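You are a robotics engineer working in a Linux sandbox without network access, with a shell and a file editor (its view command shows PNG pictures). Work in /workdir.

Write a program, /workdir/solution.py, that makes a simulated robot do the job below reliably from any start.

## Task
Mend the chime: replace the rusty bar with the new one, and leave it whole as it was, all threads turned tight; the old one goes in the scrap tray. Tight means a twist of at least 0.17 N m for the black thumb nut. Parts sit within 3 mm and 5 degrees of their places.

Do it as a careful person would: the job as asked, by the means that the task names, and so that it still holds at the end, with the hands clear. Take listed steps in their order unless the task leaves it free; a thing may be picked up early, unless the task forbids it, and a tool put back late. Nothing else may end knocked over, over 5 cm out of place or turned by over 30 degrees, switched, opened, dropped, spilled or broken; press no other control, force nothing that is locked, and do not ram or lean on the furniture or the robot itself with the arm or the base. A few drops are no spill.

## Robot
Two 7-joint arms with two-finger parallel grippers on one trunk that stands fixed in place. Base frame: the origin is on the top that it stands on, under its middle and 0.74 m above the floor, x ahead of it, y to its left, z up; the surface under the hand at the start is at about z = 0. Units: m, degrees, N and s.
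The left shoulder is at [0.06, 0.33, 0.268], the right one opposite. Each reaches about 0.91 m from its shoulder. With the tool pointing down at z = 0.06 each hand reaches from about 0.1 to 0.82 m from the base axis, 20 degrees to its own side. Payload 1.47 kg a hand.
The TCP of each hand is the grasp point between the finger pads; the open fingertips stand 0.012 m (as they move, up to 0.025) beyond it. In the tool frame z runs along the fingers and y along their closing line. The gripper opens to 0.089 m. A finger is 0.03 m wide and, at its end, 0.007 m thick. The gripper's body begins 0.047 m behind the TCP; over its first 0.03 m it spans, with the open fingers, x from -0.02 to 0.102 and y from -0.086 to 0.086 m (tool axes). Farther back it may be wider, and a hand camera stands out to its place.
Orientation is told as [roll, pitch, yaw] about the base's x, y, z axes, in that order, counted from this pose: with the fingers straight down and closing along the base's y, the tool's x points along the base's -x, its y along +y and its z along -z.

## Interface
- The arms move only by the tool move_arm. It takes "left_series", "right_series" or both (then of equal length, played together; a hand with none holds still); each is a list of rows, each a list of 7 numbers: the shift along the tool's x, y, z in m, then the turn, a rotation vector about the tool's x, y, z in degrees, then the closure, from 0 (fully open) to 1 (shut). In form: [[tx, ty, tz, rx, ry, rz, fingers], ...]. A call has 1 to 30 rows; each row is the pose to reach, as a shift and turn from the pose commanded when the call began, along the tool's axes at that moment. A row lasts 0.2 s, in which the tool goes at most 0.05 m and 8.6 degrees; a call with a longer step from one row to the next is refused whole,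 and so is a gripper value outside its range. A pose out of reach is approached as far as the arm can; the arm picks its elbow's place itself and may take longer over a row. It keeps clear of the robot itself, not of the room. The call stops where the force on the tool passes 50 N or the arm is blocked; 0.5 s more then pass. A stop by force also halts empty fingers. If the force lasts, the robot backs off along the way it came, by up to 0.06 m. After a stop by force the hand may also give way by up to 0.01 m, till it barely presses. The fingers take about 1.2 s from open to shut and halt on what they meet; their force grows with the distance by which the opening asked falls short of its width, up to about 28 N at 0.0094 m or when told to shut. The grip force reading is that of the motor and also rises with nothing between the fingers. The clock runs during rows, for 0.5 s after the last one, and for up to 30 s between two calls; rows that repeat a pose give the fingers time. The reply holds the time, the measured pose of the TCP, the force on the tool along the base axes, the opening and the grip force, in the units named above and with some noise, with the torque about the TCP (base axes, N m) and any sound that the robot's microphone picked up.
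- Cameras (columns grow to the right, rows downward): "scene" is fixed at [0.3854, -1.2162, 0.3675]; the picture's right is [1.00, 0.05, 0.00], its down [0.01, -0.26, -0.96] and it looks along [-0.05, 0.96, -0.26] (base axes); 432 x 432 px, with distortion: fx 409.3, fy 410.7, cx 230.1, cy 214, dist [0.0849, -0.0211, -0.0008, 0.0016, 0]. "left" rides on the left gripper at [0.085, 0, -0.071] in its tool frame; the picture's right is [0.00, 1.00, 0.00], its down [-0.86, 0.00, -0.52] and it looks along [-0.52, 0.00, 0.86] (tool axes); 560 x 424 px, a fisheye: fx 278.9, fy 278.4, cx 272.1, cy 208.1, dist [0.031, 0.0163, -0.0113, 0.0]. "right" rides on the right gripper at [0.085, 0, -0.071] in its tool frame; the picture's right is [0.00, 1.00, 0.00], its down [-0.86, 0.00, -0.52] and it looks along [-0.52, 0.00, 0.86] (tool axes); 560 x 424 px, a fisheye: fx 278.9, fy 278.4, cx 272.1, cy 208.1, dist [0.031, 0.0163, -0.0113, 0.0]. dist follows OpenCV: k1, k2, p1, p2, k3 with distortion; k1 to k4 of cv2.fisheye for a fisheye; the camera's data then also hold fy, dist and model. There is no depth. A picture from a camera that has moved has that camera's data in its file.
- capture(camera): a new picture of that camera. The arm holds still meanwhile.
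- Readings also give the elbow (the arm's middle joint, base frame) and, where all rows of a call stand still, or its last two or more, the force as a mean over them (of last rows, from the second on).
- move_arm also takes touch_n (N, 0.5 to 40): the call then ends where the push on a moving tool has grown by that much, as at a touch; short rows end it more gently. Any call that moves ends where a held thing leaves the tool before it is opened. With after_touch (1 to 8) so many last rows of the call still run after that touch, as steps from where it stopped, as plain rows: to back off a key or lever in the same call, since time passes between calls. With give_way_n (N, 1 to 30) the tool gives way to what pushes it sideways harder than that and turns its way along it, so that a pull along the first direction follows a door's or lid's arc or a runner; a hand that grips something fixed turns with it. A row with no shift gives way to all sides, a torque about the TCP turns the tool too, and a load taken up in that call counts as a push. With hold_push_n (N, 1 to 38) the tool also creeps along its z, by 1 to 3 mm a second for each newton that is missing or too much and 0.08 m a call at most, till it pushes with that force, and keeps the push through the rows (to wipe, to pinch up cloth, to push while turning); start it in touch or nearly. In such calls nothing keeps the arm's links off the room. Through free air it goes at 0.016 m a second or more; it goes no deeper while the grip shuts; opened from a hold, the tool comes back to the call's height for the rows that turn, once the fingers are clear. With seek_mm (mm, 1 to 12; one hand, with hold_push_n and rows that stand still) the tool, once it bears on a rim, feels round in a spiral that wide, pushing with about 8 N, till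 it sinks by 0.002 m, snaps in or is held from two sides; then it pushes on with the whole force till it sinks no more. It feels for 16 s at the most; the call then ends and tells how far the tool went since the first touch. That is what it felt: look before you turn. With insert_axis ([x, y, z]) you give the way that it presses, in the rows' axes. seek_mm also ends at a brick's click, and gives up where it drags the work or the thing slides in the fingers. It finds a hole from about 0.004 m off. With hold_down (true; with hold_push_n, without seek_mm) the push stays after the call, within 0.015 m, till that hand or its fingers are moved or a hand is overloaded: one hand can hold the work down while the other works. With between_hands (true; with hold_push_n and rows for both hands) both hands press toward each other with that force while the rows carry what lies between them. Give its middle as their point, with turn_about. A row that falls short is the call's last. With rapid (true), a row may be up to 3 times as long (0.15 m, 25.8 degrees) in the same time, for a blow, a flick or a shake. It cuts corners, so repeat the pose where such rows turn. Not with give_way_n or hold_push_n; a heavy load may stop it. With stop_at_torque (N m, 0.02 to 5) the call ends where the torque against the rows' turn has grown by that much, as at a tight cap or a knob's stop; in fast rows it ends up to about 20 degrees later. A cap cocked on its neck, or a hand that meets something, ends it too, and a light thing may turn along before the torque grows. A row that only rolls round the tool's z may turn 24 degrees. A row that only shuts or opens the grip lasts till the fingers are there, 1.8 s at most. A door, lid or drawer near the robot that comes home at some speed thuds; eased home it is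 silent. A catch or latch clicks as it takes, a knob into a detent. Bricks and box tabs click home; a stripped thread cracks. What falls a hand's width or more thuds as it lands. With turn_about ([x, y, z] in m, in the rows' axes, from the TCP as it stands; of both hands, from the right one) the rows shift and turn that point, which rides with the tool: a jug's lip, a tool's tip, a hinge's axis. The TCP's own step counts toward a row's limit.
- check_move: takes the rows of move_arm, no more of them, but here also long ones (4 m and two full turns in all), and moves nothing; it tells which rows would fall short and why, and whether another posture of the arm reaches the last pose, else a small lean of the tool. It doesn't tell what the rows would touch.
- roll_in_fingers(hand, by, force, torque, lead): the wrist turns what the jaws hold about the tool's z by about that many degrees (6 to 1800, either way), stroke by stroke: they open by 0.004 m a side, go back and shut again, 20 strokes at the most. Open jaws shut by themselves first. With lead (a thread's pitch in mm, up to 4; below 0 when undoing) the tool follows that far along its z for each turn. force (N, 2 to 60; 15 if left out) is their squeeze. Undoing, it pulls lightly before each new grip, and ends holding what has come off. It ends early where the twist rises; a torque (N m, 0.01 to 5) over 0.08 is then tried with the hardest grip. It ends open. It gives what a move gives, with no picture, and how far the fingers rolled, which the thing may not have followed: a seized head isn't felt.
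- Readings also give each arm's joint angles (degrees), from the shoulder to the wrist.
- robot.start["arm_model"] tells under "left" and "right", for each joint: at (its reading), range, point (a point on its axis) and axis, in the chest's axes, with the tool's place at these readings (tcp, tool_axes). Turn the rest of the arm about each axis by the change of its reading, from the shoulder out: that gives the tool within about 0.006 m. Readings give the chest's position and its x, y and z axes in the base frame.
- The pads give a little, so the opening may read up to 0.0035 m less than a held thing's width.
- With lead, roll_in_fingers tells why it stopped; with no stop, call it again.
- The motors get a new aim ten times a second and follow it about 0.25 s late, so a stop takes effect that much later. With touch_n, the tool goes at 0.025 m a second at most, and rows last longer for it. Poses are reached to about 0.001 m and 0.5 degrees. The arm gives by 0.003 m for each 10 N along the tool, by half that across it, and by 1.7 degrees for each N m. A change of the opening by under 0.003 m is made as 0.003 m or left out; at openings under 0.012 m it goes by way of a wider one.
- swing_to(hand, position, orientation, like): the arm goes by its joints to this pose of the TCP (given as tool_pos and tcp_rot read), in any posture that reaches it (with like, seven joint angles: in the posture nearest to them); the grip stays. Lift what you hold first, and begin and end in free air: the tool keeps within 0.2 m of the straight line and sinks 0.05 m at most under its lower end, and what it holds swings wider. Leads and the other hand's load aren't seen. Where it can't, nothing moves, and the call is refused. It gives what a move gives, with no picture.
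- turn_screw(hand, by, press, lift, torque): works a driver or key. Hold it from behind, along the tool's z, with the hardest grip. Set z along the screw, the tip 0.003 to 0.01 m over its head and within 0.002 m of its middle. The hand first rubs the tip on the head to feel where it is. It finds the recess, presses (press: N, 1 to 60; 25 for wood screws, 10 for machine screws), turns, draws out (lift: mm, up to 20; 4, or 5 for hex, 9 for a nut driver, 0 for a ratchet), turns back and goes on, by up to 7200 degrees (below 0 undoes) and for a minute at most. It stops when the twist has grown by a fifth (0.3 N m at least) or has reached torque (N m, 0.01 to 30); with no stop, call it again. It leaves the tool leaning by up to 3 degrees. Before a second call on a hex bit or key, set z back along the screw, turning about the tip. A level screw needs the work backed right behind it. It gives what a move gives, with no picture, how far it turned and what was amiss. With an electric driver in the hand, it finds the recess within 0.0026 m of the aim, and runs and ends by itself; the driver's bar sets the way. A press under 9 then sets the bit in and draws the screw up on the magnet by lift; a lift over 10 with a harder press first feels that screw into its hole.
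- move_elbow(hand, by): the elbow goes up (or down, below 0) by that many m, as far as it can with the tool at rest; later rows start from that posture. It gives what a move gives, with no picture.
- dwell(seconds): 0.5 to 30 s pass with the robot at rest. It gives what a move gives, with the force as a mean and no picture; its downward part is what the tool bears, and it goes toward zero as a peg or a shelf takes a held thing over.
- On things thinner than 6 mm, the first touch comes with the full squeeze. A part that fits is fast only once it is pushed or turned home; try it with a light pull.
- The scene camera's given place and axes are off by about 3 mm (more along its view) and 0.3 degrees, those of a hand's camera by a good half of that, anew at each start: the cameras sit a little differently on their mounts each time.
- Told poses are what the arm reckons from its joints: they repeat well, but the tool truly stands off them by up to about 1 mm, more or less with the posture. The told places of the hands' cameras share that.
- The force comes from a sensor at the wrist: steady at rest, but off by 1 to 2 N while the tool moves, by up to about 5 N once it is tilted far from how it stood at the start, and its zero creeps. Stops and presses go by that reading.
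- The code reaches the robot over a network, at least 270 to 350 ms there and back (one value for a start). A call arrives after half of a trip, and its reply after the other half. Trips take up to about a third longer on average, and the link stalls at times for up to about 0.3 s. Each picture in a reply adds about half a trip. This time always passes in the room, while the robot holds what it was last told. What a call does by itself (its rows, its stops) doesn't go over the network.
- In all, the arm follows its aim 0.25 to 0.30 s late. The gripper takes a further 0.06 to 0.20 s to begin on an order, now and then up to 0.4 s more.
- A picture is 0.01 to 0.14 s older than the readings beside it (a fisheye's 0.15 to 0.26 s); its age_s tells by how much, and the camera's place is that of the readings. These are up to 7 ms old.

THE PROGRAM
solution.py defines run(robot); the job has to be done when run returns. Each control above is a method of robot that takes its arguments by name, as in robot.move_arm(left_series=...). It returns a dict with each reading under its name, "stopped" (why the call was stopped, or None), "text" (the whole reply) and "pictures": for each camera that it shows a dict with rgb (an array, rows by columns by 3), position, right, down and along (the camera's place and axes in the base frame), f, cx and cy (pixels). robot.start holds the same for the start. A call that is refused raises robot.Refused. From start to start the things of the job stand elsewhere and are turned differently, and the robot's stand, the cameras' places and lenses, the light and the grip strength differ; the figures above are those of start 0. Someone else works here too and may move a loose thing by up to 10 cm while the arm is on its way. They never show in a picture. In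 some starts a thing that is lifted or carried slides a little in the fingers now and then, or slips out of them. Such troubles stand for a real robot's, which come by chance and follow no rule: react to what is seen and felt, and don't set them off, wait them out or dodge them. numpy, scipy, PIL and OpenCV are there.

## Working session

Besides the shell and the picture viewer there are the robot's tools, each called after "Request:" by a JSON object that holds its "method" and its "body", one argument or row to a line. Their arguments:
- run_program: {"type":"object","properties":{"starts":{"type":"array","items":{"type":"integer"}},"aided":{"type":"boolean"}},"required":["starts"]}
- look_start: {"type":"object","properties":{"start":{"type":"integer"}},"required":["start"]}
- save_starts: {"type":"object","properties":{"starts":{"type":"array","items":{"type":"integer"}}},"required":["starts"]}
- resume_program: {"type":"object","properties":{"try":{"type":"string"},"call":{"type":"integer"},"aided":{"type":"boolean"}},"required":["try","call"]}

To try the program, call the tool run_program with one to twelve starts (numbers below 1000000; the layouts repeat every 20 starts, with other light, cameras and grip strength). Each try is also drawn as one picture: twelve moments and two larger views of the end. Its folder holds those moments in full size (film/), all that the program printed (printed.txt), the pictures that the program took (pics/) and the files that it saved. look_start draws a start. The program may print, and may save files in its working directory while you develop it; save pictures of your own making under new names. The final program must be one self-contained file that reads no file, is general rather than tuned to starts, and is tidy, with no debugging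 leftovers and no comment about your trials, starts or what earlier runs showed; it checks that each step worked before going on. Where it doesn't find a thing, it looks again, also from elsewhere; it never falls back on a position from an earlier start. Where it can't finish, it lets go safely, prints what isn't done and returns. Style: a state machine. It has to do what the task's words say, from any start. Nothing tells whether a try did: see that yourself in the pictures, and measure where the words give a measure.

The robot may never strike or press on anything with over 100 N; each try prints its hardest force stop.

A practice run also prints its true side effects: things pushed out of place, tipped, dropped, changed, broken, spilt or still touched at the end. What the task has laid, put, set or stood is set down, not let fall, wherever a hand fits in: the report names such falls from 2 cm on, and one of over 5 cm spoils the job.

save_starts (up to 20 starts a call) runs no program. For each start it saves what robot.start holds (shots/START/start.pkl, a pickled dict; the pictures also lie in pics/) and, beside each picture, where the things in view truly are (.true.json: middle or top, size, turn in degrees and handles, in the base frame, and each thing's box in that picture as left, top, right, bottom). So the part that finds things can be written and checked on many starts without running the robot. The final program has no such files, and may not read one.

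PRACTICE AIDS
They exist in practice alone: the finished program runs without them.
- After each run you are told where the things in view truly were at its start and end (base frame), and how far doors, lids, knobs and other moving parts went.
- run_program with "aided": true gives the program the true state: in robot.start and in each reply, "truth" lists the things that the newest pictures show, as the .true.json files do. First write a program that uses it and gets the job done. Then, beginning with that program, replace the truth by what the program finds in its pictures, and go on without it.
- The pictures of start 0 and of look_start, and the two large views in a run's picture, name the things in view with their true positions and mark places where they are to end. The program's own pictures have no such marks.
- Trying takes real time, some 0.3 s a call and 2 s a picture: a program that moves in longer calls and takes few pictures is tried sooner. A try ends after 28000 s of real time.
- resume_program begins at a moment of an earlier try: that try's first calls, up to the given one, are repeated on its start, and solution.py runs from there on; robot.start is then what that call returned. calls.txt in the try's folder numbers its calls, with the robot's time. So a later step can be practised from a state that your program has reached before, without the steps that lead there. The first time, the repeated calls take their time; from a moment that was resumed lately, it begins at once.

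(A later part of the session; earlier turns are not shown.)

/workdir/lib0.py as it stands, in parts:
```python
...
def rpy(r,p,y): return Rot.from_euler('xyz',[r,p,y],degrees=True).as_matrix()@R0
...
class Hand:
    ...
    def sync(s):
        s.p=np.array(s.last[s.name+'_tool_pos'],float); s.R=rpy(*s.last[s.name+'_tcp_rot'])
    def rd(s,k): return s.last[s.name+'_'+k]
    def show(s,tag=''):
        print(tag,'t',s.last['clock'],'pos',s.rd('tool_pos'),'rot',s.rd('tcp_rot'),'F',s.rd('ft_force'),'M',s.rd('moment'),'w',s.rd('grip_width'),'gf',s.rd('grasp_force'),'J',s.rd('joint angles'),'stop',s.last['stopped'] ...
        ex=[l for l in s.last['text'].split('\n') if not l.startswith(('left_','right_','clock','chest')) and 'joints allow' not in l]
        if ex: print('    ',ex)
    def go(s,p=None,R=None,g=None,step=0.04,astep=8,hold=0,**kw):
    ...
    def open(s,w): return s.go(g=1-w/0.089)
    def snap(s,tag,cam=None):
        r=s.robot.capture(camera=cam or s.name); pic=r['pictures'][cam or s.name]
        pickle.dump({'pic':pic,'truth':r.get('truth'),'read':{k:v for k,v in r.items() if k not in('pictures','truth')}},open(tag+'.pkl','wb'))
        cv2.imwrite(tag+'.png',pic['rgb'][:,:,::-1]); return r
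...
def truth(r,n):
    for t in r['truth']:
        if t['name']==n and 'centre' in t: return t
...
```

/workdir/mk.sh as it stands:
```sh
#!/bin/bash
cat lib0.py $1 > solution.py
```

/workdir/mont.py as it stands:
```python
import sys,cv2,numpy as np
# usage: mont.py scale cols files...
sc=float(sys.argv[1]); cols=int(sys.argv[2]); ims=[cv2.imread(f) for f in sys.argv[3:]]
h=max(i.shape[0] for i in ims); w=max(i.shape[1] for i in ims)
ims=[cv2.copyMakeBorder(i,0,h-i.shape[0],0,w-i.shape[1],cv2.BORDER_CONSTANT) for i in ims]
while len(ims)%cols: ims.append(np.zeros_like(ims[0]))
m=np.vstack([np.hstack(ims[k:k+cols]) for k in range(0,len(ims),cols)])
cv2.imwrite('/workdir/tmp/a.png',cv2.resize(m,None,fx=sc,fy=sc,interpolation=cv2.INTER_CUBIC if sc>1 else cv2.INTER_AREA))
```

Request:
{"method": "resume_program", "body": {
  "try": "006_start0",
  "call": 50,
  "aided": true
}}

```text
start 0: the program ran to its end; ended at 289 s after 14 calls; force stops 0; side effects: none; picture: runs/007_start0/film.png
truly, at the start (base frame, m): new bar middle [0.353, -0.463, 0.019], turned -66.0 degrees; chime cover middle [0.226, -0.198, 0.057], turned -45.0 degrees; scrap tray top [0.544, -0.552, 0.004], turned -45.0 degrees; leaflet middle [0.509, -0.138, 0.133], turned -46.0 degrees; card rest middle [0.353, -0.463, 0.009], turned -66.0 degrees; scrap tray middle [0.544, -0.552, 0.013], turned -45.0 degrees; door chime base middle [0.226, -0.198, 0.03], turned -45.0 degrees
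truly, at the end (base frame, m): brass tone bar middle [0.258, -0.165, 0.052], turned -45.0 degrees; new bar middle [0.353, -0.463, 0.019], turned -66.0 degrees; black thumb nut middle [0.161, -0.198, 0.065], turned -134.0 degrees; black thumb nut middle [0.225, -0.262, 0.062], turned -45.0 degrees; black thumb nut middle [0.226, -0.133, 0.062], turned -45.0 degrees; black thumb nut middle [0.29, -0.197, 0.062], turned -45.0 degrees; chime cover middle [0.227, 0.113, 0.039], turned -45.0 degrees; rusty bar middle [0.193, -0.23, 0.052], turned -45.0 degrees; scrap tray top [0.544, -0.552, 0.004], turned -45.0 degrees; door chime base middle [0.226, -0.197, 0.03], turned -45.0 degrees; card rest middle [0.353, -0.463, 0.009], turned -66.0 degrees; leaflet middle [0.509, -0.138, 0.133], turned -46.0 degrees
 t 84.7 pos [0.0613, -0.7794, 0.2797] rot [0.0, -0.1, 89.9] F [0.1, -0.2, 0.0] M [0.03, 0.02, 0.01] w 0.0889 gf 0.0 J [-74.1, -5.6, -15.1, 114.4, -1.5, 71.2, 1.5] stop None
 t 87.6 pos [-0.2498, -0.6996, 0.2798] rot [0.0, -0.2, 50.0] F [-0.2, -0.1, -0.1] M [0.02, -0.02, 0.02] w 0.0889 gf 0.1 J [-91.2, 1.2, -39.1, 107.2, 0.8, 72.0, -0.6] stop None
[0.0262, -0.3759, 0.5599]
 t 89.3 pos [0.162, -0.1972, 0.1201] rot [-0.2, 0.4, -134.9] F [0.0, 0.4, -0.1] M [-0.07, 0.0, 0.01] w 0.0446 gf 0.1 J [61.7, 20.9, 19.0, 109.6, -8.8, 51.2, 130.3] stop None
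s allow a turn about the tool's z of: [150.0, -50.0]
chest position: [0.0, 0.0, 0.268]
chest axes: [[1.0, 0.0, 0.0], [0.0, 1.0, 0.0], [0.0, 0.0, 1.0]]
 t 91.3 pos [0.162, -0.1971, 0.0819] rot [-0.2, 0.3, -135.1] F [-0.1, 0.4, 0.0] M [-0.07, -0.02, 0.0] w 0.0446 gf 0.0 J [62.3, 24.6, 18.1, 111.2, -10.5, 46.1, 131.2] stop None
 t 157.4 pos [0.162, -0.198, 0.083] rot [-0.9, 0.7, -105.0] F [-0.4, 0.2, -0.2] M [-0.04, -0.08, 0.01] w 0.0374 gf 0.0 J [70.4, 24.2, 9.2, 110.3, -4.4, 46.9, 156.9] stop None
     ['fingers rolled: -390.0', 'strokes: 6']
{'name': 'black thumb nut', 'centre': [0.162, -0.198, 0.063], 'size': [0.025, 0.025, 0.016], 'yaw': -16.0, 'tilt': 0, 'foot_top_z': [0.055, 0.071]}
 t 222.4 pos [0.1619, -0.1986, 0.0838] rot [-0.9, 0.1, -105.1] F [0.1, 0.2, -0.4] M [-0.04, 0.0, 0.01] w 0.0374 gf 0.0 J [72.6, 23.8, 6.8, 110.8, -2.7, 46.1, 155.6] stop None
     ['fingers rolled: -480.0', 'strokes: 6']
{'name': 'black thumb nut', 'centre': [0.162, -0.198, 0.064], 'size': [0.025, 0.025, 0.016], 'yaw': 105.0, 'tilt': 0, 'foot_top_z': [0.056, 0.072]}
 t 287.9 pos [0.1618, -0.198, 0.085] rot [-0.6, 0.2, -104.3] F [-0.4, 0.1, -0.3] M [-0.03, -0.06, 0.01] w 0.0374 gf 0.0 J [73.7, 23.5, 5.7, 110.9, -2.5, 46.2, 156.4] stop None
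     ['fingers rolled: -480.0', 'strokes: 6']
{'name': 'black thumb nut', 'centre': [0.161, -0.198, 0.065], 'size': [0.025, 0.025, 0.016], 'yaw': -134.0, 'tilt': 0, 'foot_top_z': [0.057, 0.073]}
```

```bash
cd /workdir; ls -la --time-style=full-iso runs/007_start0/ | head -20 | cut -c30-; tail -3 runs/007_start0/calls.txt; cat > p6.py <<'EOF'
def run(robot):
    H=Hand(robot,'right'); L=Hand(robot,'left')
    for i in range(5):
        L.last=robot.roll_in_fingers(hand='left',by=-1800,lead=-1.0); L.sync(); L.show(); r=L.snap(f'n{i}')
        print([t for t in r['truth'] if 'nut' in t['name']][0])
        if L.rd('grasp_force')>5: break
    L.g=1
    L.go(L.p+Z*0.02,step=0.005,hold=2); L.show(); r=L.snap('m0'); print([t for t in r['truth'] if 'nut' in t['name']][0])
EOF
./mk.sh p6.py
```

```text
096 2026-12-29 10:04:03.197245065 +0000 .
096 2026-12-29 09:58:08.645232106 +0000 ..
214 1970-01-01 00:00:00.000000000 +0000 calls.txt
096 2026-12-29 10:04:03.189245064 +0000 film
847 1970-01-01 00:00:00.000000000 +0000 film.png
525 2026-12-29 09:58:54.175381326 +0000 n0.pkl
737 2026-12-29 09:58:54.185233771 +0000 n0.png
525 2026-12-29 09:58:56.130761420 +0000 n1.pkl
768 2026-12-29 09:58:56.137233842 +0000 n1.png
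084 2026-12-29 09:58:56.794996410 +0000 n2.pkl
778 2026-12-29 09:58:56.797233866 +0000 n2.png
525 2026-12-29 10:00:35.776295720 +0000 n3.pkl
643 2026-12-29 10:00:35.781237484 +0000 n3.png
525 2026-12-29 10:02:16.495307087 +0000 n4.pkl
884 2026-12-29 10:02:16.501241165 +0000 n4.png
525 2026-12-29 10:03:47.445982466 +0000 n5.pkl
845 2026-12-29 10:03:47.453244489 +0000 n5.png
096 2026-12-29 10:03:47.435426267 +0000 pics
985 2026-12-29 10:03:47.453244489 +0000 printed.txt
62 222.8 s capture
63 287.9 s roll_in_fingers
64 288.3 s capture
```

Request:
{"method": "resume_program", "body": {
  "try": "007_start0",
  "call": 64,
  "aided": true
}}

```text
start 0: the program ran to its end; ended at 407 s after 6 calls; force stops 0; side effects: chime nut0 is still touched; picture: runs/008_start0/film.png
truly, at the start (base frame, m): new bar middle [0.353, -0.463, 0.019], turned -66.0 degrees; chime cover middle [0.226, -0.198, 0.057], turned -45.0 degrees; scrap tray top [0.544, -0.552, 0.004], turned -45.0 degrees; leaflet middle [0.509, -0.138, 0.133], turned -46.0 degrees; card rest middle [0.353, -0.463, 0.009], turned -66.0 degrees; scrap tray middle [0.544, -0.552, 0.013], turned -45.0 degrees; door chime base middle [0.226, -0.198, 0.03], turned -45.0 degrees
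truly, at the end (base frame, m): brass tone bar middle [0.258, -0.165, 0.052], turned -45.0 degrees; new bar middle [0.353, -0.463, 0.019], turned -66.0 degrees; black thumb nut middle [0.162, -0.199, 0.092], turned -14.0 degrees; black thumb nut middle [0.225, -0.262, 0.062], turned -45.0 degrees; black thumb nut middle [0.226, -0.133, 0.062], turned -45.0 degrees; black thumb nut middle [0.29, -0.197, 0.062], turned -45.0 degrees; chime cover middle [0.227, 0.113, 0.039], turned -45.0 degrees; rusty bar middle [0.193, -0.23, 0.052], turned -45.0 degrees; scrap tray top [0.544, -0.552, 0.004], turned -45.0 degrees; door chime base middle [0.226, -0.198, 0.03], turned -45.0 degrees; card rest middle [0.353, -0.463, 0.009], turned -66.0 degrees; leaflet middle [0.509, -0.138, 0.133], turned -46.0 degrees
 t 353.2 pos [0.1614, -0.1984, 0.0865] rot [-0.3, -0.7, -104.1] F [0.2, 0.5, -0.1] M [-0.07, 0.01, 0.0] w 0.0374 gf 0.0 J [73.9, 22.8, 5.5, 111.8, -2.2, 44.9, 156.3] stop None
     ['fingers rolled: -480.0', 'strokes: 6']
{'name': 'black thumb nut', 'centre': [0.161, -0.198, 0.067], 'size': [0.025, 0.025, 0.016], 'yaw': -14.0, 'tilt': 0, 'foot_top_z': [0.059, 0.075]}
 t 403.9 pos [0.1616, -0.1988, 0.0923] rot [0.4, -0.9, -103.7] F [-0.1, -0.2, -0.2] M [0.02, -0.02, 0.01] w 0.0248 gf 28.0 J [74.3, 22.0, 5.2, 112.2, -2.8, 44.9, 157.4] stop it has come off its thread and is still held
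     ['fingers rolled: -360.0', 'strokes: 5', 'stopped: it has come off its thread and is still held']
{'name': 'black thumb nut', 'centre': [0.162, -0.199, 0.072], 'size': [0.025, 0.025, 0.016], 'yaw': -14.0, 'tilt': 0, 'foot_top_z': [0.064, 0.081]}
 t 406.7 pos [0.1614, -0.1987, 0.1119] rot [0.4, -0.9, -103.7] F [-0.6, 0.0, -0.3] M [0.0, -0.09, -0.01] w 0.0248 gf 28.3 J [74.1, 20.1, 5.4, 111.3, -2.5, 47.7, 157.2] stop None
{'name': 'black thumb nut', 'centre': [0.162, -0.199, 0.092], 'size': [0.025, 0.025, 0.016], 'yaw': -14.0, 'tilt': 0, 'foot_top_z': [0.084, 0.1]}
```

```bash
cd /workdir; python3 mont.py 1.0 3 runs/007_start0/n[0-3].png runs/008_start0/n0.png runs/008_start0/m0.png
```

```text
(no output)
```

View /workdir/tmp/a.png

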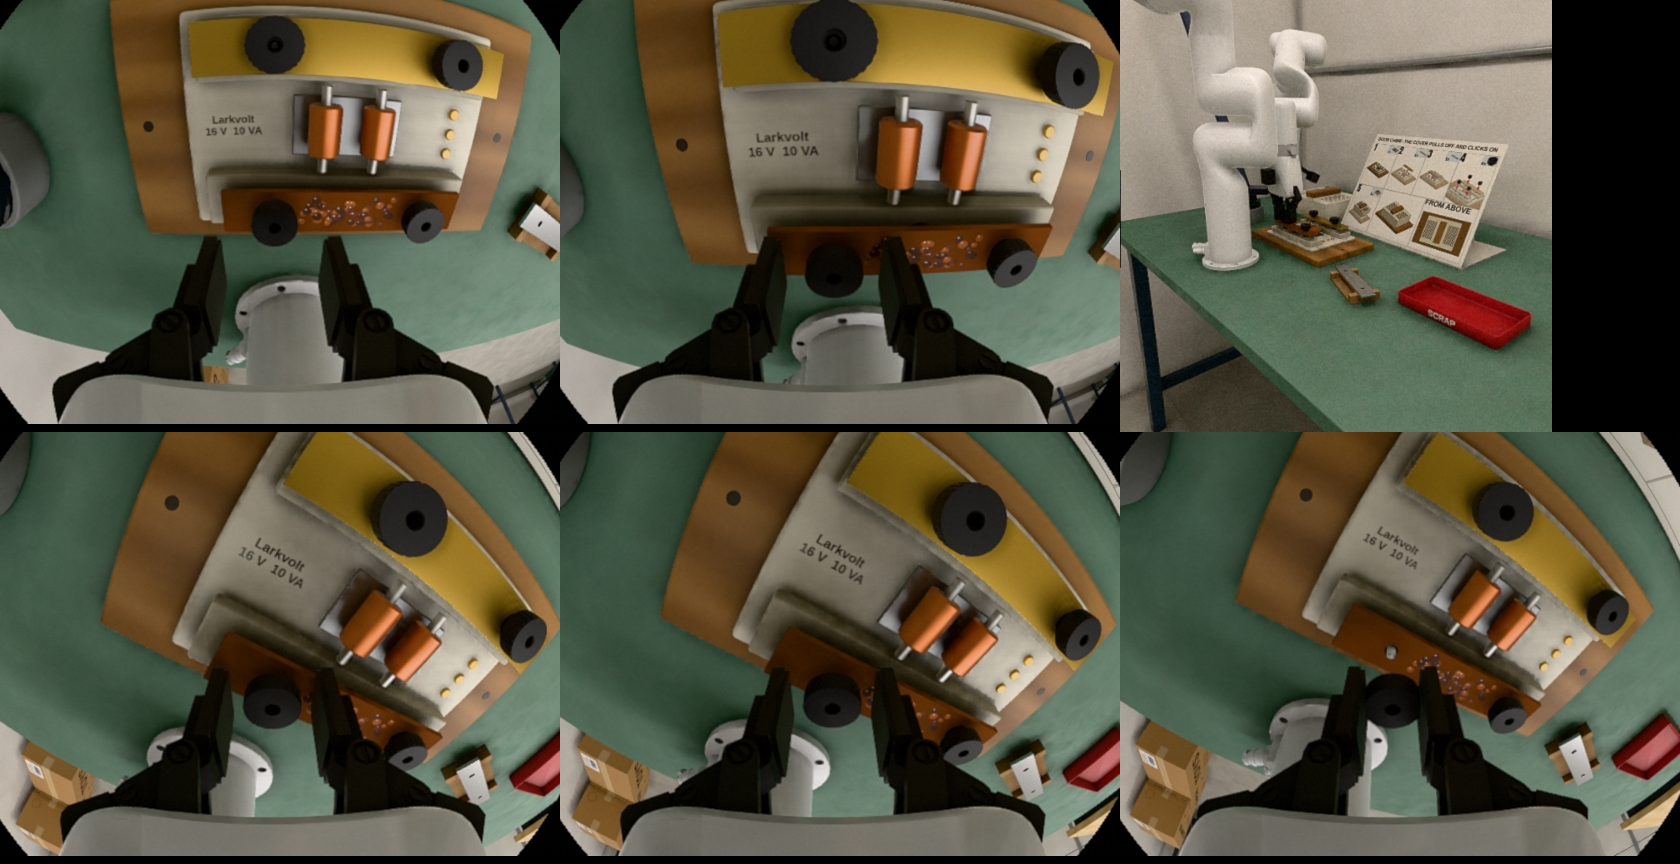

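```bash
cd /workdir
cat > p7.py <<'EOF'
import time
def run(robot):
    print(time.strftime('%X'))
    H=Hand(robot,'right'); L=Hand(robot,'left')
    L.go([L.p[0],L.p[1],0.33]); L.show()
    H.go([H.p[0],H.p[1],0.33]); H.show()
    L.snap('a0'); H.snap('a1')
    print(time.strftime('%X'))
    robot.dwell(seconds=20)
    print(time.strftime('%X'))
EOF
./mk.sh p7.py
```

```text
(no output)
```

Request:
{"method": "run_program", "body": {
  "starts": [19,14,16,9,13,5],
  "aided": true
}}

```text
start 19: the program ran to its end; ended at 24 s after 5 calls; force stops 0; side effects: none; picture: runs/009_start19/film.png
truly, at the start (base frame, m): new bar middle [0.478, 0.315, 0.019], turned 33.0 degrees; chime cover middle [0.233, 0.191, 0.057], turned 45.0 degrees; scrap tray top [0.587, 0.509, 0.004], turned 45.0 degrees; leaflet middle [0.285, 0.604, 0.133], turned 36.0 degrees; door chime base middle [0.233, 0.191, 0.03], turned 45.0 degrees; card rest middle [0.478, 0.315, 0.009], turned 33.0 degrees; scrap tray middle [0.587, 0.509, 0.013], turned 45.0 degrees
truly, at the end (base frame, m): new bar middle [0.478, 0.315, 0.019], turned 33.0 degrees; chime cover middle [0.233, 0.191, 0.057], turned 45.0 degrees; scrap tray top [0.587, 0.509, 0.004], turned 45.0 degrees; leaflet middle [0.285, 0.604, 0.133], turned 36.0 degrees; scrap tray middle [0.587, 0.509, 0.013], turned 45.0 degrees; door chime base middle [0.233, 0.191, 0.03], turned 45.0 degrees; card rest middle [0.478, 0.315, 0.009], turned 33.0 degrees
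10:14:27
 t 0.9 pos [0.3591, 0.5414, 0.3295] rot [0.0, 0.0, 0.1] F [-0.3, 0.2, 0.2] M [-0.03, -0.05, 0.0] w 0.0888 gf 0.1 J [-54.2, -22.8, 15.3, 121.8, 6.0, 80.4, 139.0] stop None
 t 2.3 pos [0.458, 0.0638, 0.3299] rot [0.0, 0.0, 0.0] F [0.4, -0.3, 0.4] M [0.06, 0.08, 0.02] w 0.0888 gf 0.0 J [40.6, 16.9, 5.2, 78.8, -1.5, 84.3, -134.3] stop None
10:14:30
10:14:41

start 14: the program ran to its end; ended at 25 s after 5 calls; force stops 0; side effects: none; picture: runs/009_start14/film.png
truly, at the start (base frame, m): new bar middle [0.421, -0.334, 0.019], turned -26.0 degrees; chime cover middle [0.191, -0.163, 0.057], turned -45.0 degrees; scrap tray top [0.509, -0.516, 0.004], turned -45.0 degrees; leaflet middle [0.472, -0.076, 0.133], turned -37.0 degrees; scrap tray middle [0.509, -0.516, 0.013], turned -45.0 degrees; card rest middle [0.421, -0.334, 0.009], turned -26.0 degrees; door chime base middle [0.191, -0.163, 0.03], turned -45.0 degrees
truly, at the end (base frame, m): new bar middle [0.421, -0.334, 0.019], turned -26.0 degrees; chime cover middle [0.191, -0.163, 0.057], turned -45.0 degrees; scrap tray top [0.509, -0.516, 0.004], turned -45.0 degrees; leaflet middle [0.472, -0.076, 0.133], turned -37.0 degrees; scrap tray middle [0.509, -0.516, 0.013], turned -45.0 degrees; card rest middle [0.421, -0.334, 0.009], turned -26.0 degrees
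10:14:27
 t 1.2 pos [0.4923, -0.0284, 0.3291] rot [0.0, 0.0, 0.0] F [0.3, -0.2, -0.2] M [0.04, 0.04, 0.0] w 0.0887 gf 0.1 J [26.2, 18.0, 17.0, 78.1, -5.2, 84.7, -137.1] stop None
 t 2.4 pos [0.3835, -0.5301, 0.3305] rot [-0.1, -0.1, -0.1] F [0.0, 0.0, -0.1] M [0.0, 0.01, 0.01] w 0.0887 gf 0.1 J [-58.3, -21.0, 21.9, 119.4, 7.8, 80.2, 141.0] stop None
10:14:30
10:14:42

start 16: the program ran to its end; ended at 24 s after 5 calls; force stops 0; side effects: none; picture: runs/009_start16/film.png
truly, at the start (base frame, m): new bar middle [0.428, -0.346, 0.019], turned -38.0 degrees; chime cover middle [0.262, -0.163, 0.057], turned -45.0 degrees; scrap tray top [0.58, -0.516, 0.004], turned -45.0 degrees; card rest middle [0.428, -0.346, 0.009], turned -38.0 degrees; scrap tray middle [0.58, -0.516, 0.013], turned -45.0 degrees; leaflet middle [0.573, -0.095, 0.133], turned -28.0 degrees; door chime base middle [0.262, -0.163, 0.03], turned -45.0 degrees
truly, at the end (base frame, m): new bar middle [0.428, -0.346, 0.019], turned -38.0 degrees; chime cover middle [0.262, -0.163, 0.057], turned -45.0 degrees; scrap tray top [0.58, -0.516, 0.004], turned -45.0 degrees; leaflet middle [0.573, -0.095, 0.133], turned -28.0 degrees; card rest middle [0.428, -0.346, 0.009], turned -38.0 degrees; door chime base middle [0.262, -0.163, 0.03], turned -45.0 degrees; scrap tray middle [0.58, -0.516, 0.013], turned -45.0 degrees
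10:14:27
 t 0.9 pos [0.3871, -0.0568, 0.3296] rot [0.0, 0.1, -0.1] F [0.1, 0.1, -0.2] M [0.01, 0.02, -0.02] w 0.0888 gf 0.1 J [42.9, 5.5, 7.3, 93.7, -0.7, 80.9, -129.8] stop None
 t 2.4 pos [0.4139, -0.4891, 0.3299] rot [-0.1, 0.0, -0.1] F [0.1, -0.2, 0.0] M [0.03, 0.01, -0.01] w 0.0888 gf 0.0 J [-71.3, -23.7, 38.2, 117.8, 14.5, 81.5, 142.4] stop None
10:14:30
10:14:41

start 9: the program ran to its end; ended at 24 s after 5 calls; force stops 0; side effects: none; picture: runs/009_start9/film.png
truly, at the start (base frame, m): new bar middle [0.216, -0.437, 0.019], turned -78.0 degrees; chime cover middle [0.226, -0.198, 0.057], turned -45.0 degrees; scrap tray top [0.544, -0.552, 0.004], turned -45.0 degrees; leaflet middle [0.631, -0.172, 0.133], turned -42.0 degrees; scrap tray middle [0.544, -0.552, 0.013], turned -45.0 degrees; card rest middle [0.216, -0.437, 0.009], turned -78.0 degrees; door chime base middle [0.226, -0.198, 0.03], turned -45.0 degrees
truly, at the end (base frame, m): new bar middle [0.216, -0.437, 0.019], turned -78.0 degrees; chime cover middle [0.226, -0.198, 0.057], turned -45.0 degrees; scrap tray top [0.544, -0.552, 0.004], turned -45.0 degrees; leaflet middle [0.631, -0.172, 0.133], turned -42.0 degrees; scrap tray middle [0.544, -0.552, 0.013], turned -45.0 degrees; card rest middle [0.216, -0.437, 0.009], turned -78.0 degrees; door chime base middle [0.226, -0.198, 0.03], turned -45.0 degrees
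10:14:37
 t 1.0 pos [0.4625, -0.0212, 0.3297] rot [0.0, 0.0, 0.1] F [0.0, 0.1, 0.2] M [-0.02, -0.01, 0.0] w 0.0889 gf 0.0 J [36.4, 11.3, 5.4, 86.4, -1.1, 82.4, -138.0] stop None
 t 2.1 pos [0.3798, -0.5154, 0.3299] rot [0.0, -0.1, 0.0] F [-0.1, 0.1, 0.1] M [-0.01, -0.01, 0.0] w 0.0889 gf 0.1 J [-61.6, -24.0, 25.3, 121.1, 10.2, 80.9, 140.1] stop None
10:14:40
10:14:54

start 13: the program ran to its end; ended at 24 s after 5 calls; force stops 0; side effects: none; picture: runs/009_start13/film.png
truly, at the start (base frame, m): new bar middle [0.442, -0.324, 0.019], turned -22.0 degrees; chime cover middle [0.226, -0.198, 0.057], turned -45.0 degrees; scrap tray top [0.544, -0.552, 0.004], turned -45.0 degrees; scrap tray middle [0.544, -0.552, 0.013], turned -45.0 degrees; leaflet middle [0.611, -0.143, 0.133], turned -64.0 degrees; card rest middle [0.442, -0.324, 0.009], turned -22.0 degrees; door chime base middle [0.226, -0.198, 0.03], turned -45.0 degrees
truly, at the end (base frame, m): new bar middle [0.442, -0.324, 0.019], turned -22.0 degrees; chime cover middle [0.226, -0.198, 0.057], turned -45.0 degrees; scrap tray top [0.544, -0.552, 0.004], turned -45.0 degrees; leaflet middle [0.611, -0.143, 0.133], turned -64.0 degrees; scrap tray middle [0.544, -0.552, 0.013], turned -45.0 degrees; door chime base middle [0.226, -0.198, 0.03], turned -45.0 degrees; card rest middle [0.442, -0.324, 0.009], turned -22.0 degrees
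10:14:38
 t 1.0 pos [0.3877, -0.055, 0.3296] rot [0.0, 0.0, 0.0] F [-0.2, 0.2, 0.0] M [-0.03, -0.03, 0.0] w 0.0889 gf 0.1 J [46.0, 5.3, 3.8, 93.9, -0.3, 80.8, -130.1] stop None
 t 2.2 pos [0.3817, -0.532, 0.3296] rot [0.0, 0.0, -0.1] F [-0.5, -0.2, 0.0] M [0.02, -0.08, 0.01] w 0.0889 gf 0.1 J [-59.6, -21.2, 22.6, 119.5, 8.1, 80.2, 140.3] stop None
10:14:41
10:14:54

start 5: the program ran to its end; ended at 24 s after 5 calls; force stops 0; side effects: none; picture: runs/009_start5/film.png
truly, at the start (base frame, m): new bar middle [0.467, -0.325, 0.019], turned -84.0 degrees; chime cover middle [0.226, -0.198, 0.057], turned -45.0 degrees; scrap tray top [0.544, -0.552, 0.004], turned -45.0 degrees; leaflet middle [0.611, -0.051, 0.133], turned -50.0 degrees; scrap tray middle [0.544, -0.552, 0.013], turned -45.0 degrees; card rest middle [0.467, -0.325, 0.009], turned -84.0 degrees; door chime base middle [0.226, -0.198, 0.03], turned -45.0 degrees
truly, at the end (base frame, m): new bar middle [0.467, -0.325, 0.019], turned -84.0 degrees; chime cover middle [0.226, -0.198, 0.057], turned -45.0 degrees; scrap tray top [0.544, -0.552, 0.004], turned -45.0 degrees; leaflet middle [0.611, -0.051, 0.133], turned -50.0 degrees; scrap tray middle [0.544, -0.552, 0.013], turned -45.0 degrees; card rest middle [0.467, -0.325, 0.009], turned -84.0 degrees; door chime base middle [0.226, -0.198, 0.03], turned -45.0 degrees
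10:14:26
 t 1.1 pos [0.4606, -0.0458, 0.3297] rot [0.1, 0.1, 0.0] F [0.3, 0.3, -0.4] M [-0.05, 0.03, 0.01] w 0.0888 gf 0.2 J [37.7, 14.7, 6.6, 81.9, -1.7, 83.6, -135.8] stop None
 t 2.4 pos [0.4534, -0.4825, 0.3299] rot [0.0, 0.0, 0.0] F [0.0, 0.0, 0.0] M [0.01, 0.0, -0.01] w 0.0888 gf 0.1 J [-70.2, -15.8, 42.6, 111.9, 10.8, 80.1, 149.3] stop None
10:14:30
10:14:41
```

```bash
cd /workdir; for d in $(ls -d runs/* | tail -6); do echo $d $(grep -E "^[0-9]{2}:" $d/printed.txt) $(stat -c %y $d/a0.pkl | cut -c12-19) $(stat -c %y $d/film | cut -c12-19); done
```

```text
runs/009_start13 10:14:38 10:14:41 10:14:54 10:14:40 10:14:59
runs/009_start14 10:14:27 10:14:30 10:14:42 10:14:29 10:14:47
runs/009_start16 10:14:27 10:14:30 10:14:41 10:14:29 10:14:46
runs/009_start19 10:14:27 10:14:30 10:14:41 10:14:29 10:14:46
runs/009_start5 10:14:26 10:14:30 10:14:41 10:14:29 10:14:46
runs/009_start9 10:14:37 10:14:40 10:14:54 10:14:40 10:14:59
```

```bash
cd /workdir; tail -2 runs/008_start0/calls.txt; cat >> lib0.py <<'EOF'
import sys
_log=open('log.txt','w')
_print=print
def print(*a): _print(*a,file=_log,flush=True)
def nut(r,near):
    ts=[t for t in r['truth'] if 'nut' in t['name']]
    t=min(ts,key=lambda t:np.linalg.norm(np.array(t['centre'][:2])-near[:2])); return t['centre'],t['yaw'],t['tilt']
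def brief(s,tag=''):
    ex=[l[:90] for l in s.last['text'].split('\n') if not l.startswith(('left_','right_','clock','chest')) and 'joints allow' not in l]
    print(tag,s.last['clock'],s.rd('tool_pos'),s.rd('tcp_rot'),'F',s.rd('ft_force'),'M',s.rd('moment'),'w',s.rd('grip_width'),s.rd('grasp_force'),'J7',s.rd('joint angles')[6],*ex)
Hand.show=brief
def rows(s,rr,**kw):
    s.last=s.robot.move_arm(**{s.name+'_series':[[float(x) for x in r] for r in rr]},**kw)
    if s.last['stopped'] or 'out of reach' in s.last['text'] or kw.get('hold_push_n'): s.sync()
    else:
        s.p=s.p+s.R@np.array(rr[-1][:3]); s.R=s.R@Rot.from_rotvec(rr[-1][3:6],degrees=True).as_matrix()
    s.g=rr[-1][6]
Hand.rows=rows
def tilt(R,axis,deg): return Rot.from_rotvec(axis*deg,degrees=True).as_matrix()@R
EOF
cat > p8.py <<'EOF'
import time
def run(robot):
    H=Hand(robot,'right'); L=Hand(robot,'left'); L.g=1
    n=np.array([0.1615,-0.198,0.])
    L.go(n+Z*0.10,rpy(0,0,255),hold=2); L.show()
    for i in range(5):
        L.go(L.p+[0.0003,0,0],hold=1); L.show('step')
    L.go(n+Z*0.094,hold=2); L.show()
    L.go(n+Z*0.080,touch_n=3,step=0.001); L.show(); r=L.snap('a'); print(nut(r,n))
    L.go(hold=2,hold_push_n=4); L.show(); r=L.snap('a'); print(nut(r,n))
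    L.rows([[0,0,0,0,0,12*i,1] for i in range(1,11)],hold_push_n=4); L.show();  r=L.snap('a'); print(nut(r,n))
    go=1-0.034/0.089
    for k in range(6):
        t=time.time()
        rr=[[0,0,0,0,0,0,go]]+[[0,0,0,0,0,-24*i,go] for i in range(1,6)]+[[0,0,0,0,0,-120,go],[0,0,0,0,0,-120,1]]+[[0,0,0.00033*i/5,0,0,-120+24*i,1] for i in range(1,6)]
        L.rows(rr); L.show(round(time.time()-t,1)); r=L.snap('a'); print(nut(r,n))
EOF
./mk.sh p8.py
```

```text
69 406.7 s move_arm
70 407.1 s capture
```

Request:
{"method": "resume_program", "body": {
  "try": "008_start0",
  "call": 70,
  "aided": true
}}

```text
start 0: the program ran to its end; ended at 457 s after 25 calls; force stops 0; side effects: chime nut0 is still touched; picture: runs/010_start0/film.png
truly, at the start (base frame, m): new bar middle [0.353, -0.463, 0.019], turned -66.0 degrees; chime cover middle [0.226, -0.198, 0.057], turned -45.0 degrees; scrap tray top [0.544, -0.552, 0.004], turned -45.0 degrees; leaflet middle [0.509, -0.138, 0.133], turned -46.0 degrees; card rest middle [0.353, -0.463, 0.009], turned -66.0 degrees; scrap tray middle [0.544, -0.552, 0.013], turned -45.0 degrees; door chime base middle [0.226, -0.198, 0.03], turned -45.0 degrees
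truly, at the end (base frame, m): brass tone bar middle [0.259, -0.165, 0.052], turned -45.0 degrees; new bar middle [0.353, -0.463, 0.019], turned -66.0 degrees; black thumb nut middle [0.162, -0.198, 0.065], turned -139.0 degrees; black thumb nut middle [0.225, -0.262, 0.062], turned -45.0 degrees; black thumb nut middle [0.227, -0.133, 0.062], turned -45.0 degrees; black thumb nut middle [0.29, -0.197, 0.062], turned -45.0 degrees; chime cover middle [0.227, 0.113, 0.039], turned -45.0 degrees; rusty bar middle [0.193, -0.23, 0.052], turned -45.0 degrees; scrap tray top [0.544, -0.552, 0.004], turned -45.0 degrees; door chime base middle [0.226, -0.197, 0.03], turned -45.0 degrees; card rest middle [0.353, -0.463, 0.009], turned -66.0 degrees; leaflet middle [0.509, -0.138, 0.133], turned -46.0 degrees
```

```bash
cd /workdir; d=$(ls -d runs/* | tail -1); cat $d/log.txt
```

```text
 408.7 [0.1615, -0.1976, 0.1003] [0.1, 0.0, -104.7] F [-0.3, 0.0, -0.3] M [-0.01, -0.04, 0.01] w 0.0248 27.8 J7 156.5
step 410.0 [0.1615, -0.1976, 0.1003] [0.1, 0.0, -104.7] F [-0.3, -0.2, -0.3] M [0.03, -0.05, 0.01] w 0.0248 27.8 J7 156.5
step 411.3 [0.1624, -0.1976, 0.1002] [0.1, 0.0, -104.6] F [-0.4, 0.1, 0.2] M [-0.02, -0.07, 0.02] w 0.0248 27.7 J7 156.4
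step 412.6 [0.1623, -0.1976, 0.1003] [0.1, 0.0, -104.7] F [-0.3, 0.0, 0.2] M [-0.01, -0.04, 0.02] w 0.0248 28.0 J7 156.4
step 413.9 [0.1623, -0.1976, 0.1003] [0.1, 0.0, -104.7] F [-0.4, -0.2, -0.2] M [0.03, -0.07, 0.02] w 0.0248 28.2 J7 156.4
step 415.1 [0.1636, -0.1976, 0.1001] [0.1, 0.0, -104.6] F [-0.2, -0.3, -0.1] M [0.03, -0.03, 0.02] w 0.0248 28.0 J7 156.3
 416.6 [0.1615, -0.1983, 0.0943] [0.1, 0.0, -104.7] F [-0.4, 0.0, 0.0] M [0.0, -0.07, 0.01] w 0.0248 27.8 J7 156.6
 419.2 [0.1614, -0.1974, 0.087] [0.2, 0.1, -104.6] F [-0.6, -1.6, -0.5] M [0.05, -0.12, 0.03] w 0.0248 27.7 J7 156.8 stopped in row 9 (left hand): the force on the tool changed by as much as was asked; the c
([0.161, -0.197, 0.067], -15.0, 0)
 421.3 [0.1614, -0.1974, 0.0869] [0.2, 0.1, -104.7] F [-1.3, 3.0, 6.2] M [0.08, -0.13, -0.01] w 0.0248 28.1 J7 156.7
([0.161, -0.197, 0.067], -15.0, 0)
 424.7 [0.1614, -0.197, 0.0867] [0.1, -0.1, 135.3] F [-1.6, 4.0, 3.9] M [-0.04, -0.02, 0.04] w 0.0248 27.8 J7 44.3
([0.161, -0.197, 0.067], -136.0, 0)
6.2 430.4 [0.1612, -0.1968, 0.0852] [0.1, -0.2, 135.0] F [-2.9, 3.0, 1.6] M [-0.06, 0.0, 0.04] w 0.0248 28.3 J7 43.9
([0.161, -0.197, 0.067], 104.0, 0)
5.3 435.6 [0.1613, -0.197, 0.0845] [0.2, -0.2, 134.9] F [-2.7, 3.3, 1.7] M [-0.05, 0.03, 0.03] w 0.0248 27.6 J7 43.8
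([0.162, -0.197, 0.066], -17.0, 0)
5.6 441.2 [0.1616, -0.1973, 0.0839] [0.0, 0.0, 135.0] F [-0.1, 0.3, 0.3] M [0.01, -0.03, 0.03] w 0.0248 28.3 J7 44.2
([0.162, -0.197, 0.066], -137.0, 0)
5.1 446.3 [0.1613, -0.197, 0.0843] [0.1, -0.2, 134.9] F [-2.0, 4.0, 1.9] M [-0.04, 0.06, 0.03] w 0.0248 27.7 J7 43.8
([0.162, -0.198, 0.066], 102.0, 0)
5.3 451.8 [0.1614, -0.1972, 0.0832] [0.0, 0.0, 134.9] F [-1.2, 4.2, 1.9] M [-0.07, -0.05, 0.04] w 0.0248 27.3 J7 44.0
([0.162, -0.198, 0.066], -18.0, 0)
4.5 456.6 [0.1613, -0.1972, 0.0833] [0.0, -0.1, 135.0] F [-2.3, 3.4, 1.3] M [-0.03, -0.03, 0.02] w 0.0248 27.3 J7 44.0
([0.162, -0.198, 0.065], -139.0, 0)
```

```bash
cd /workdir; tail -1 runs/010_start0/calls.txt; cat > p9.py <<'EOF'
def run(robot):
    H=Hand(robot,'right'); L=Hand(robot,'left'); L.g=1
    n=np.array([0.1615,-0.198,0.])
    go=1-0.034/0.089
    for k in range(16):
        L.go(g=go)
        rr=[[0,0,0,0,0,-20*i,go] for i in range(1,7)]+[[0,0,0,0,0,-120,go],[0,0,0,0,0,-120,1]]
        L.rows(rr)
        L.rows([[0,0,0.00033*i/6,0,0,20*i,1] for i in range(1,7)],stop_at_torque=0.08); L.show()
        if L.last['stopped']: break
    r=L.snap('a'); print(nut(r,n))
    L.go(g=go); L.go(R=rpy(0,0,255)); L.go(g=1); L.show()
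    for k in range(16):
        L.rows([[0,0,0,0,0,4,1]]*3); L.show();r=L.snap('a'); print(nut(r,n),truth(r,'door chime base')['yaw'])
EOF
./mk.sh p9.py
```

```text
95 457.1 s capture
```

Request:
{"method": "resume_program", "body": {
  "try": "010_start0",
  "call": 95,
  "aided": true
}}

```text
start 0: the program ran to its end; ended at 576 s after 69 calls; force stops 0; side effects: chime nut0 is still touched; picture: runs/011_start0/film.png
truly, at the start (base frame, m): new bar middle [0.353, -0.463, 0.019], turned -66.0 degrees; chime cover middle [0.226, -0.198, 0.057], turned -45.0 degrees; scrap tray top [0.544, -0.552, 0.004], turned -45.0 degrees; leaflet middle [0.509, -0.138, 0.133], turned -46.0 degrees; card rest middle [0.353, -0.463, 0.009], turned -66.0 degrees; scrap tray middle [0.544, -0.552, 0.013], turned -45.0 degrees; door chime base middle [0.226, -0.198, 0.03], turned -45.0 degrees
truly, at the end (base frame, m): brass tone bar middle [0.258, -0.165, 0.052], turned -45.0 degrees; new bar middle [0.353, -0.463, 0.019], turned -66.0 degrees; black thumb nut middle [0.161, -0.197, 0.062], turned -42.0 degrees; black thumb nut middle [0.224, -0.262, 0.062], turned -45.0 degrees; black thumb nut middle [0.227, -0.133, 0.062], turned -45.0 degrees; black thumb nut middle [0.29, -0.197, 0.062], turned -45.0 degrees; chime cover middle [0.227, 0.113, 0.039], turned -45.0 degrees; rusty bar middle [0.193, -0.229, 0.052], turned -45.0 degrees; scrap tray top [0.544, -0.552, 0.004], turned -45.0 degrees; door chime base middle [0.226, -0.197, 0.03], turned -45.0 degrees; card rest middle [0.353, -0.463, 0.009], turned -66.0 degrees; leaflet middle [0.509, -0.138, 0.133], turned -46.0 degrees
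```

```bash
cd /workdir; d=$(ls -d runs/* | tail -1); cat $d/log.txt | paste -sd' ' | sed 's/  \([0-9]\)/\n\1/g' | cut -c1-220
```

```text
 463.8 [0.1615, -0.1972, 0.0832] [0.0, -0.1, 135.0] F [0.0, 0.6, 0.1] M [-0.03, -0.03, 0.03] w 0.0248 27.4 J7 44.0
471.1 [0.1613, -0.1973, 0.0829] [-0.1, 0.0, 135.1] F [0.0, 0.7, 0.2] M [-0.01, -0.06, 0.04] w 0.0248 28.2 J7 44.2
477.9 [0.1615, -0.1976, 0.0824] [-0.1, -0.1, 135.3] F [-0.1, 0.3, 0.3] M [0.01, -0.09, -0.02] w 0.0248 28.3 J7 44.4
484.8 [0.1618, -0.1975, 0.0822] [-0.1, -0.1, 135.1] F [0.0, 0.6, 0.1] M [-0.03, -0.1, -0.01] w 0.0248 27.8 J7 44.2
492.4 [0.1617, -0.1974, 0.0824] [-0.1, -0.1, 135.0] F [-0.1, 1.5, 2.9] M [0.02, -0.01, 0.03] w 0.0248 27.9 J7 44.1
499.7 [0.1617, -0.1975, 0.0815] [0.0, 0.0, 135.3] F [0.1, 0.6, -0.2] M [-0.05, -0.07, -0.02] w 0.0248 28.0 J7 44.4
506.1 [0.1616, -0.1974, 0.0812] [0.1, -0.1, 135.2] F [0.4, 0.5, 0.2] M [-0.03, -0.06, 0.02] w 0.0248 27.4 J7 44.2
513.4 [0.1613, -0.1972, 0.0805] [0.1, 0.0, 135.0] F [-1.6, 3.1, 1.4] M [-0.1, 0.12, 0.03] w 0.0248 28.1 J7 44.1
520.8 [0.1615, -0.1973, 0.0808] [0.0, 0.0, 135.2] F [-0.2, 0.4, 0.1] M [-0.03, -0.08, 0.02] w 0.0248 28.1 J7 44.3
528.1 [0.1617, -0.1975, 0.0804] [0.0, -0.1, 135.2] F [0.2, 0.0, 0.0] M [0.02, -0.04, 0.01] w 0.0248 27.9 J7 44.2
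535.8 [0.1617, -0.1974, 0.0798] [-0.1, -0.2, 145.9] F [0.3, 1.1, 1.2] M [-0.03, -0.12, -0.06] w 0.0248 28.0 J7 54.1 stopped in row 6 (left hand): the torque grew by the amount asked; the commanded pose is n ([0.162, -0.1
543.1 [0.1619, -0.1971, 0.08] [0.0, -0.3, -105.2] F [-0.3, 0.2, 0.1] M [0.08, 0.05, 0.06] w 0.0248 28.2 J7 155.4
544.6 [0.1619, -0.1971, 0.08] [0.0, -0.3, -108.7] F [-0.1, 0.6, 0.3] M [-0.06, -0.09, 0.01] w 0.0248 27.6 J7 152.1 ([0.162, -0.198, 0.062], -15.0, 0) -45.0
546.7 [0.1619, -0.1971, 0.0799] [0.0, -0.3, -112.8] F [-0.1, -0.9, -0.3] M [0.08, 0.01, 0.16] w 0.0248 28.0 J7 148.3 ([0.162, -0.198, 0.062], -19.0, 0) -45.0
548.7 [0.162, -0.1971, 0.0799] [0.0, -0.3, -116.8] F [-0.7, 0.2, 0.7] M [0.13, 0.07, 0.14] w 0.0248 27.7 J7 144.6 ([0.162, -0.198, 0.062], -21.0, 0) -45.0
550.8 [0.162, -0.1971, 0.0799] [0.1, -0.3, -120.7] F [0.1, -0.8, 0.0] M [0.03, -0.06, 0.16] w 0.0245 28.0 J7 140.9 ([0.162, -0.198, 0.062], -21.0, 0) -45.0
552.8 [0.162, -0.1971, 0.0799] [-0.1, 0.1, -124.7] F [-0.6, 0.3, 0.4] M [0.07, 0.02, 0.13] w 0.0245 27.5 J7 137.3 ([0.162, -0.198, 0.062], -22.0, 0) -45.0
554.8 [0.1621, -0.197, 0.0799] [0.0, 0.2, -128.6] F [-0.7, -0.1, 0.2] M [0.13, 0.06, 0.16] w 0.0241 27.8 J7 133.8 ([0.162, -0.198, 0.062], -25.0, 0) -45.0
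556.8 [0.162, -0.197, 0.0799] [0.0, 0.2, -132.5] F [2.1, -0.4, 0.0] M [0.08, -0.04, 0.25] w 0.0241 27.7 J7 130.3 ([0.161, -0.198, 0.062], -28.0, 0) -45.0
559.0 [0.1616, -0.1971, 0.0797] [0.0, 0.0, -136.6] F [0.2, -1.1, 0.1] M [-0.14, -0.18, 0.2] w 0.0241 28.0 J7 126.3 ([0.161, -0.197, 0.062], -31.0, 0) -45.0
561.0 [0.1614, -0.1972, 0.0797] [-0.1, 0.1, -140.7] F [-0.8, 1.0, 0.5] M [-0.13, -0.02, 0.26] w 0.0245 27.3 J7 122.5 ([0.161, -0.197, 0.062], -34.0, 0) -45.0
563.1 [0.1613, -0.1972, 0.0797] [-0.1, 0.1, -144.7] F [-1.0, 0.4, -0.2] M [0.0, -0.19, 0.29] w 0.0245 27.7 J7 118.8 ([0.161, -0.197, 0.062], -36.0, 0) -45.0
565.1 [0.1613, -0.1972, 0.0797] [-0.2, 0.2, -148.6] F [-1.7, 3.7, 2.3] M [0.08, -0.03, 0.39] w 0.0245 27.8 J7 115.2 ([0.161, -0.197, 0.062], -39.0, 0) -45.0
567.1 [0.1613, -0.1974, 0.0796] [-0.1, 0.2, -152.6] F [-1.0, -0.4, 0.3] M [-0.15, -0.19, 0.22] w 0.0245 27.5 J7 111.5 ([0.161, -0.197, 0.062], -41.0, 0) -45.0
569.1 [0.1614, -0.1973, 0.0796] [-0.1, 0.1, -156.5] F [-1.0, 0.0, 0.0] M [-0.08, -0.15, 0.2] w 0.0248 28.1 J7 107.9 ([0.161, -0.197, 0.062], -41.0, 0) -45.0
571.2 [0.1617, -0.1971, 0.0796] [0.0, 0.1, -160.5] F [-0.6, -0.3, 0.1] M [0.15, -0.06, 0.24] w 0.0248 28.1 J7 104.1 ([0.161, -0.197, 0.062], -41.0, 0) -45.0
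573.3 [0.1618, -0.1971, 0.0796] [0.0, 0.2, -164.7] F [-0.4, -0.5, 0.0] M [0.2, -0.02, 0.16] w 0.0248 27.6 J7 100.2 ([0.161, -0.197, 0.062], -42.0, 0) -45.0
575.3 [0.1619, -0.1971, 0.0795] [0.0, 0.2, -168.9] F [0.6, 2.6, 1.2] M [0.1, -0.14, 0.13] w 0.0248 27.9 J7 96.4 ([0.161, -0.197, 0.062], -42.0, 0) -45.0
```

```bash
cd /workdir
sed -n 33,35p runs/011_start0/calls.txt;  cat > p10.py <<'EOF'
def run(robot):
    H=Hand(robot,'right'); L=Hand(robot,'left'); L.g=1
    n=np.array([0.1615,-0.198,0.]); c=np.array([0.226,-0.1975,0.])
    go=1-0.034/0.089
    L.go(g=go); L.go(R=rpy(0,0,210)); L.show()
    for i in range(2):
        L.last=robot.roll_in_fingers(hand='left',by=180,lead=1.0,torque=0.25); L.sync(); L.show(); print(L.last['text'][-300:]);r=L.snap('a'); print(nut(r,n))
    L.go(L.p+Z*0.12,g=0.3); L.go(c-U*0.2+V*0.15+Z*0.25,rpy(0,0,180)); L.show()
    H.go([0.06,-0.78,0.28],rpy(0,0,90)); H.go(c+U*0.3-V*0.2+Z*0.25,rpy(0,0,135)); H.go(c+U*0.17-V*0.046+Z*0.17,tilt(rpy(0,0,135),V,20),g=0.55); print(H.rd('joint angles'))
    for du in (0,0.02,0.04):
        for t in (0,10,20,30,40):
            R=tilt(rpy(0,0,135),V,t); p=c+U*du-V*0.046+Z*0.052-R[:,2]*0.02
            row=lambda p:[*map(float,H.R.T@(p-H.p)),*map(float,Rot.from_matrix(H.R.T@R).as_rotvec(degrees=True)),0.55]
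            r=robot.check_move(right_series=[row(p+Z*0.05),row(p)]); print(du,t,r['text'][:300].replace('\n',' | '))
    for dv in (0.046,):
        for t in (0,10):
            R=tilt(rpy(0,0,135),V,t); p=c+V*dv+Z*0.072-R[:,2]*0.02
            r=robot.check_move(right_series=[row(p+Z*0.05),row(p)]); print('relay',t,r['text'][:300].replace('\n',' | '))
    print(r.keys())
EOF
./mk.sh p10.py
```

```text
33 55.4 s move_arm
34 56.9 s move_arm
35 58.3 s move_arm
```

Request:
{"method": "resume_program", "body": {
  "try": "011_start0",
  "call": 128,
  "aided": true
}}

```text
start 0: the program ran to its end; ended at 585 s after 28 calls; force stops 0; side effects: none; picture: runs/012_start0/film.png
truly, at the start (base frame, m): new bar middle [0.353, -0.463, 0.019], turned -66.0 degrees; chime cover middle [0.226, -0.198, 0.057], turned -45.0 degrees; scrap tray top [0.544, -0.552, 0.004], turned -45.0 degrees; leaflet middle [0.509, -0.138, 0.133], turned -46.0 degrees; card rest middle [0.353, -0.463, 0.009], turned -66.0 degrees; scrap tray middle [0.544, -0.552, 0.013], turned -45.0 degrees; door chime base middle [0.226, -0.198, 0.03], turned -45.0 degrees
truly, at the end (base frame, m): brass tone bar middle [0.259, -0.165, 0.052], turned -45.0 degrees; new bar middle [0.353, -0.463, 0.019], turned -66.0 degrees; black thumb nut middle [0.162, -0.197, 0.062], turned -38.0 degrees; black thumb nut middle [0.225, -0.261, 0.062], turned -45.0 degrees; black thumb nut middle [0.227, -0.133, 0.062], turned -45.0 degrees; black thumb nut middle [0.29, -0.197, 0.062], turned -45.0 degrees; chime cover middle [0.227, 0.113, 0.039], turned -45.0 degrees; rusty bar middle [0.193, -0.229, 0.052], turned -45.0 degrees; scrap tray top [0.544, -0.552, 0.004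], turned -45.0 degrees; card rest middle [0.353, -0.463, 0.009], turned -66.0 degrees; door chime base middle [0.226, -0.197, 0.03], turned -45.0 degrees; leaflet middle [0.509, -0.138, 0.133], turned -46.0 degrees; scrap tray middle [0.544, -0.552, 0.013], turned -45.0 degrees
```

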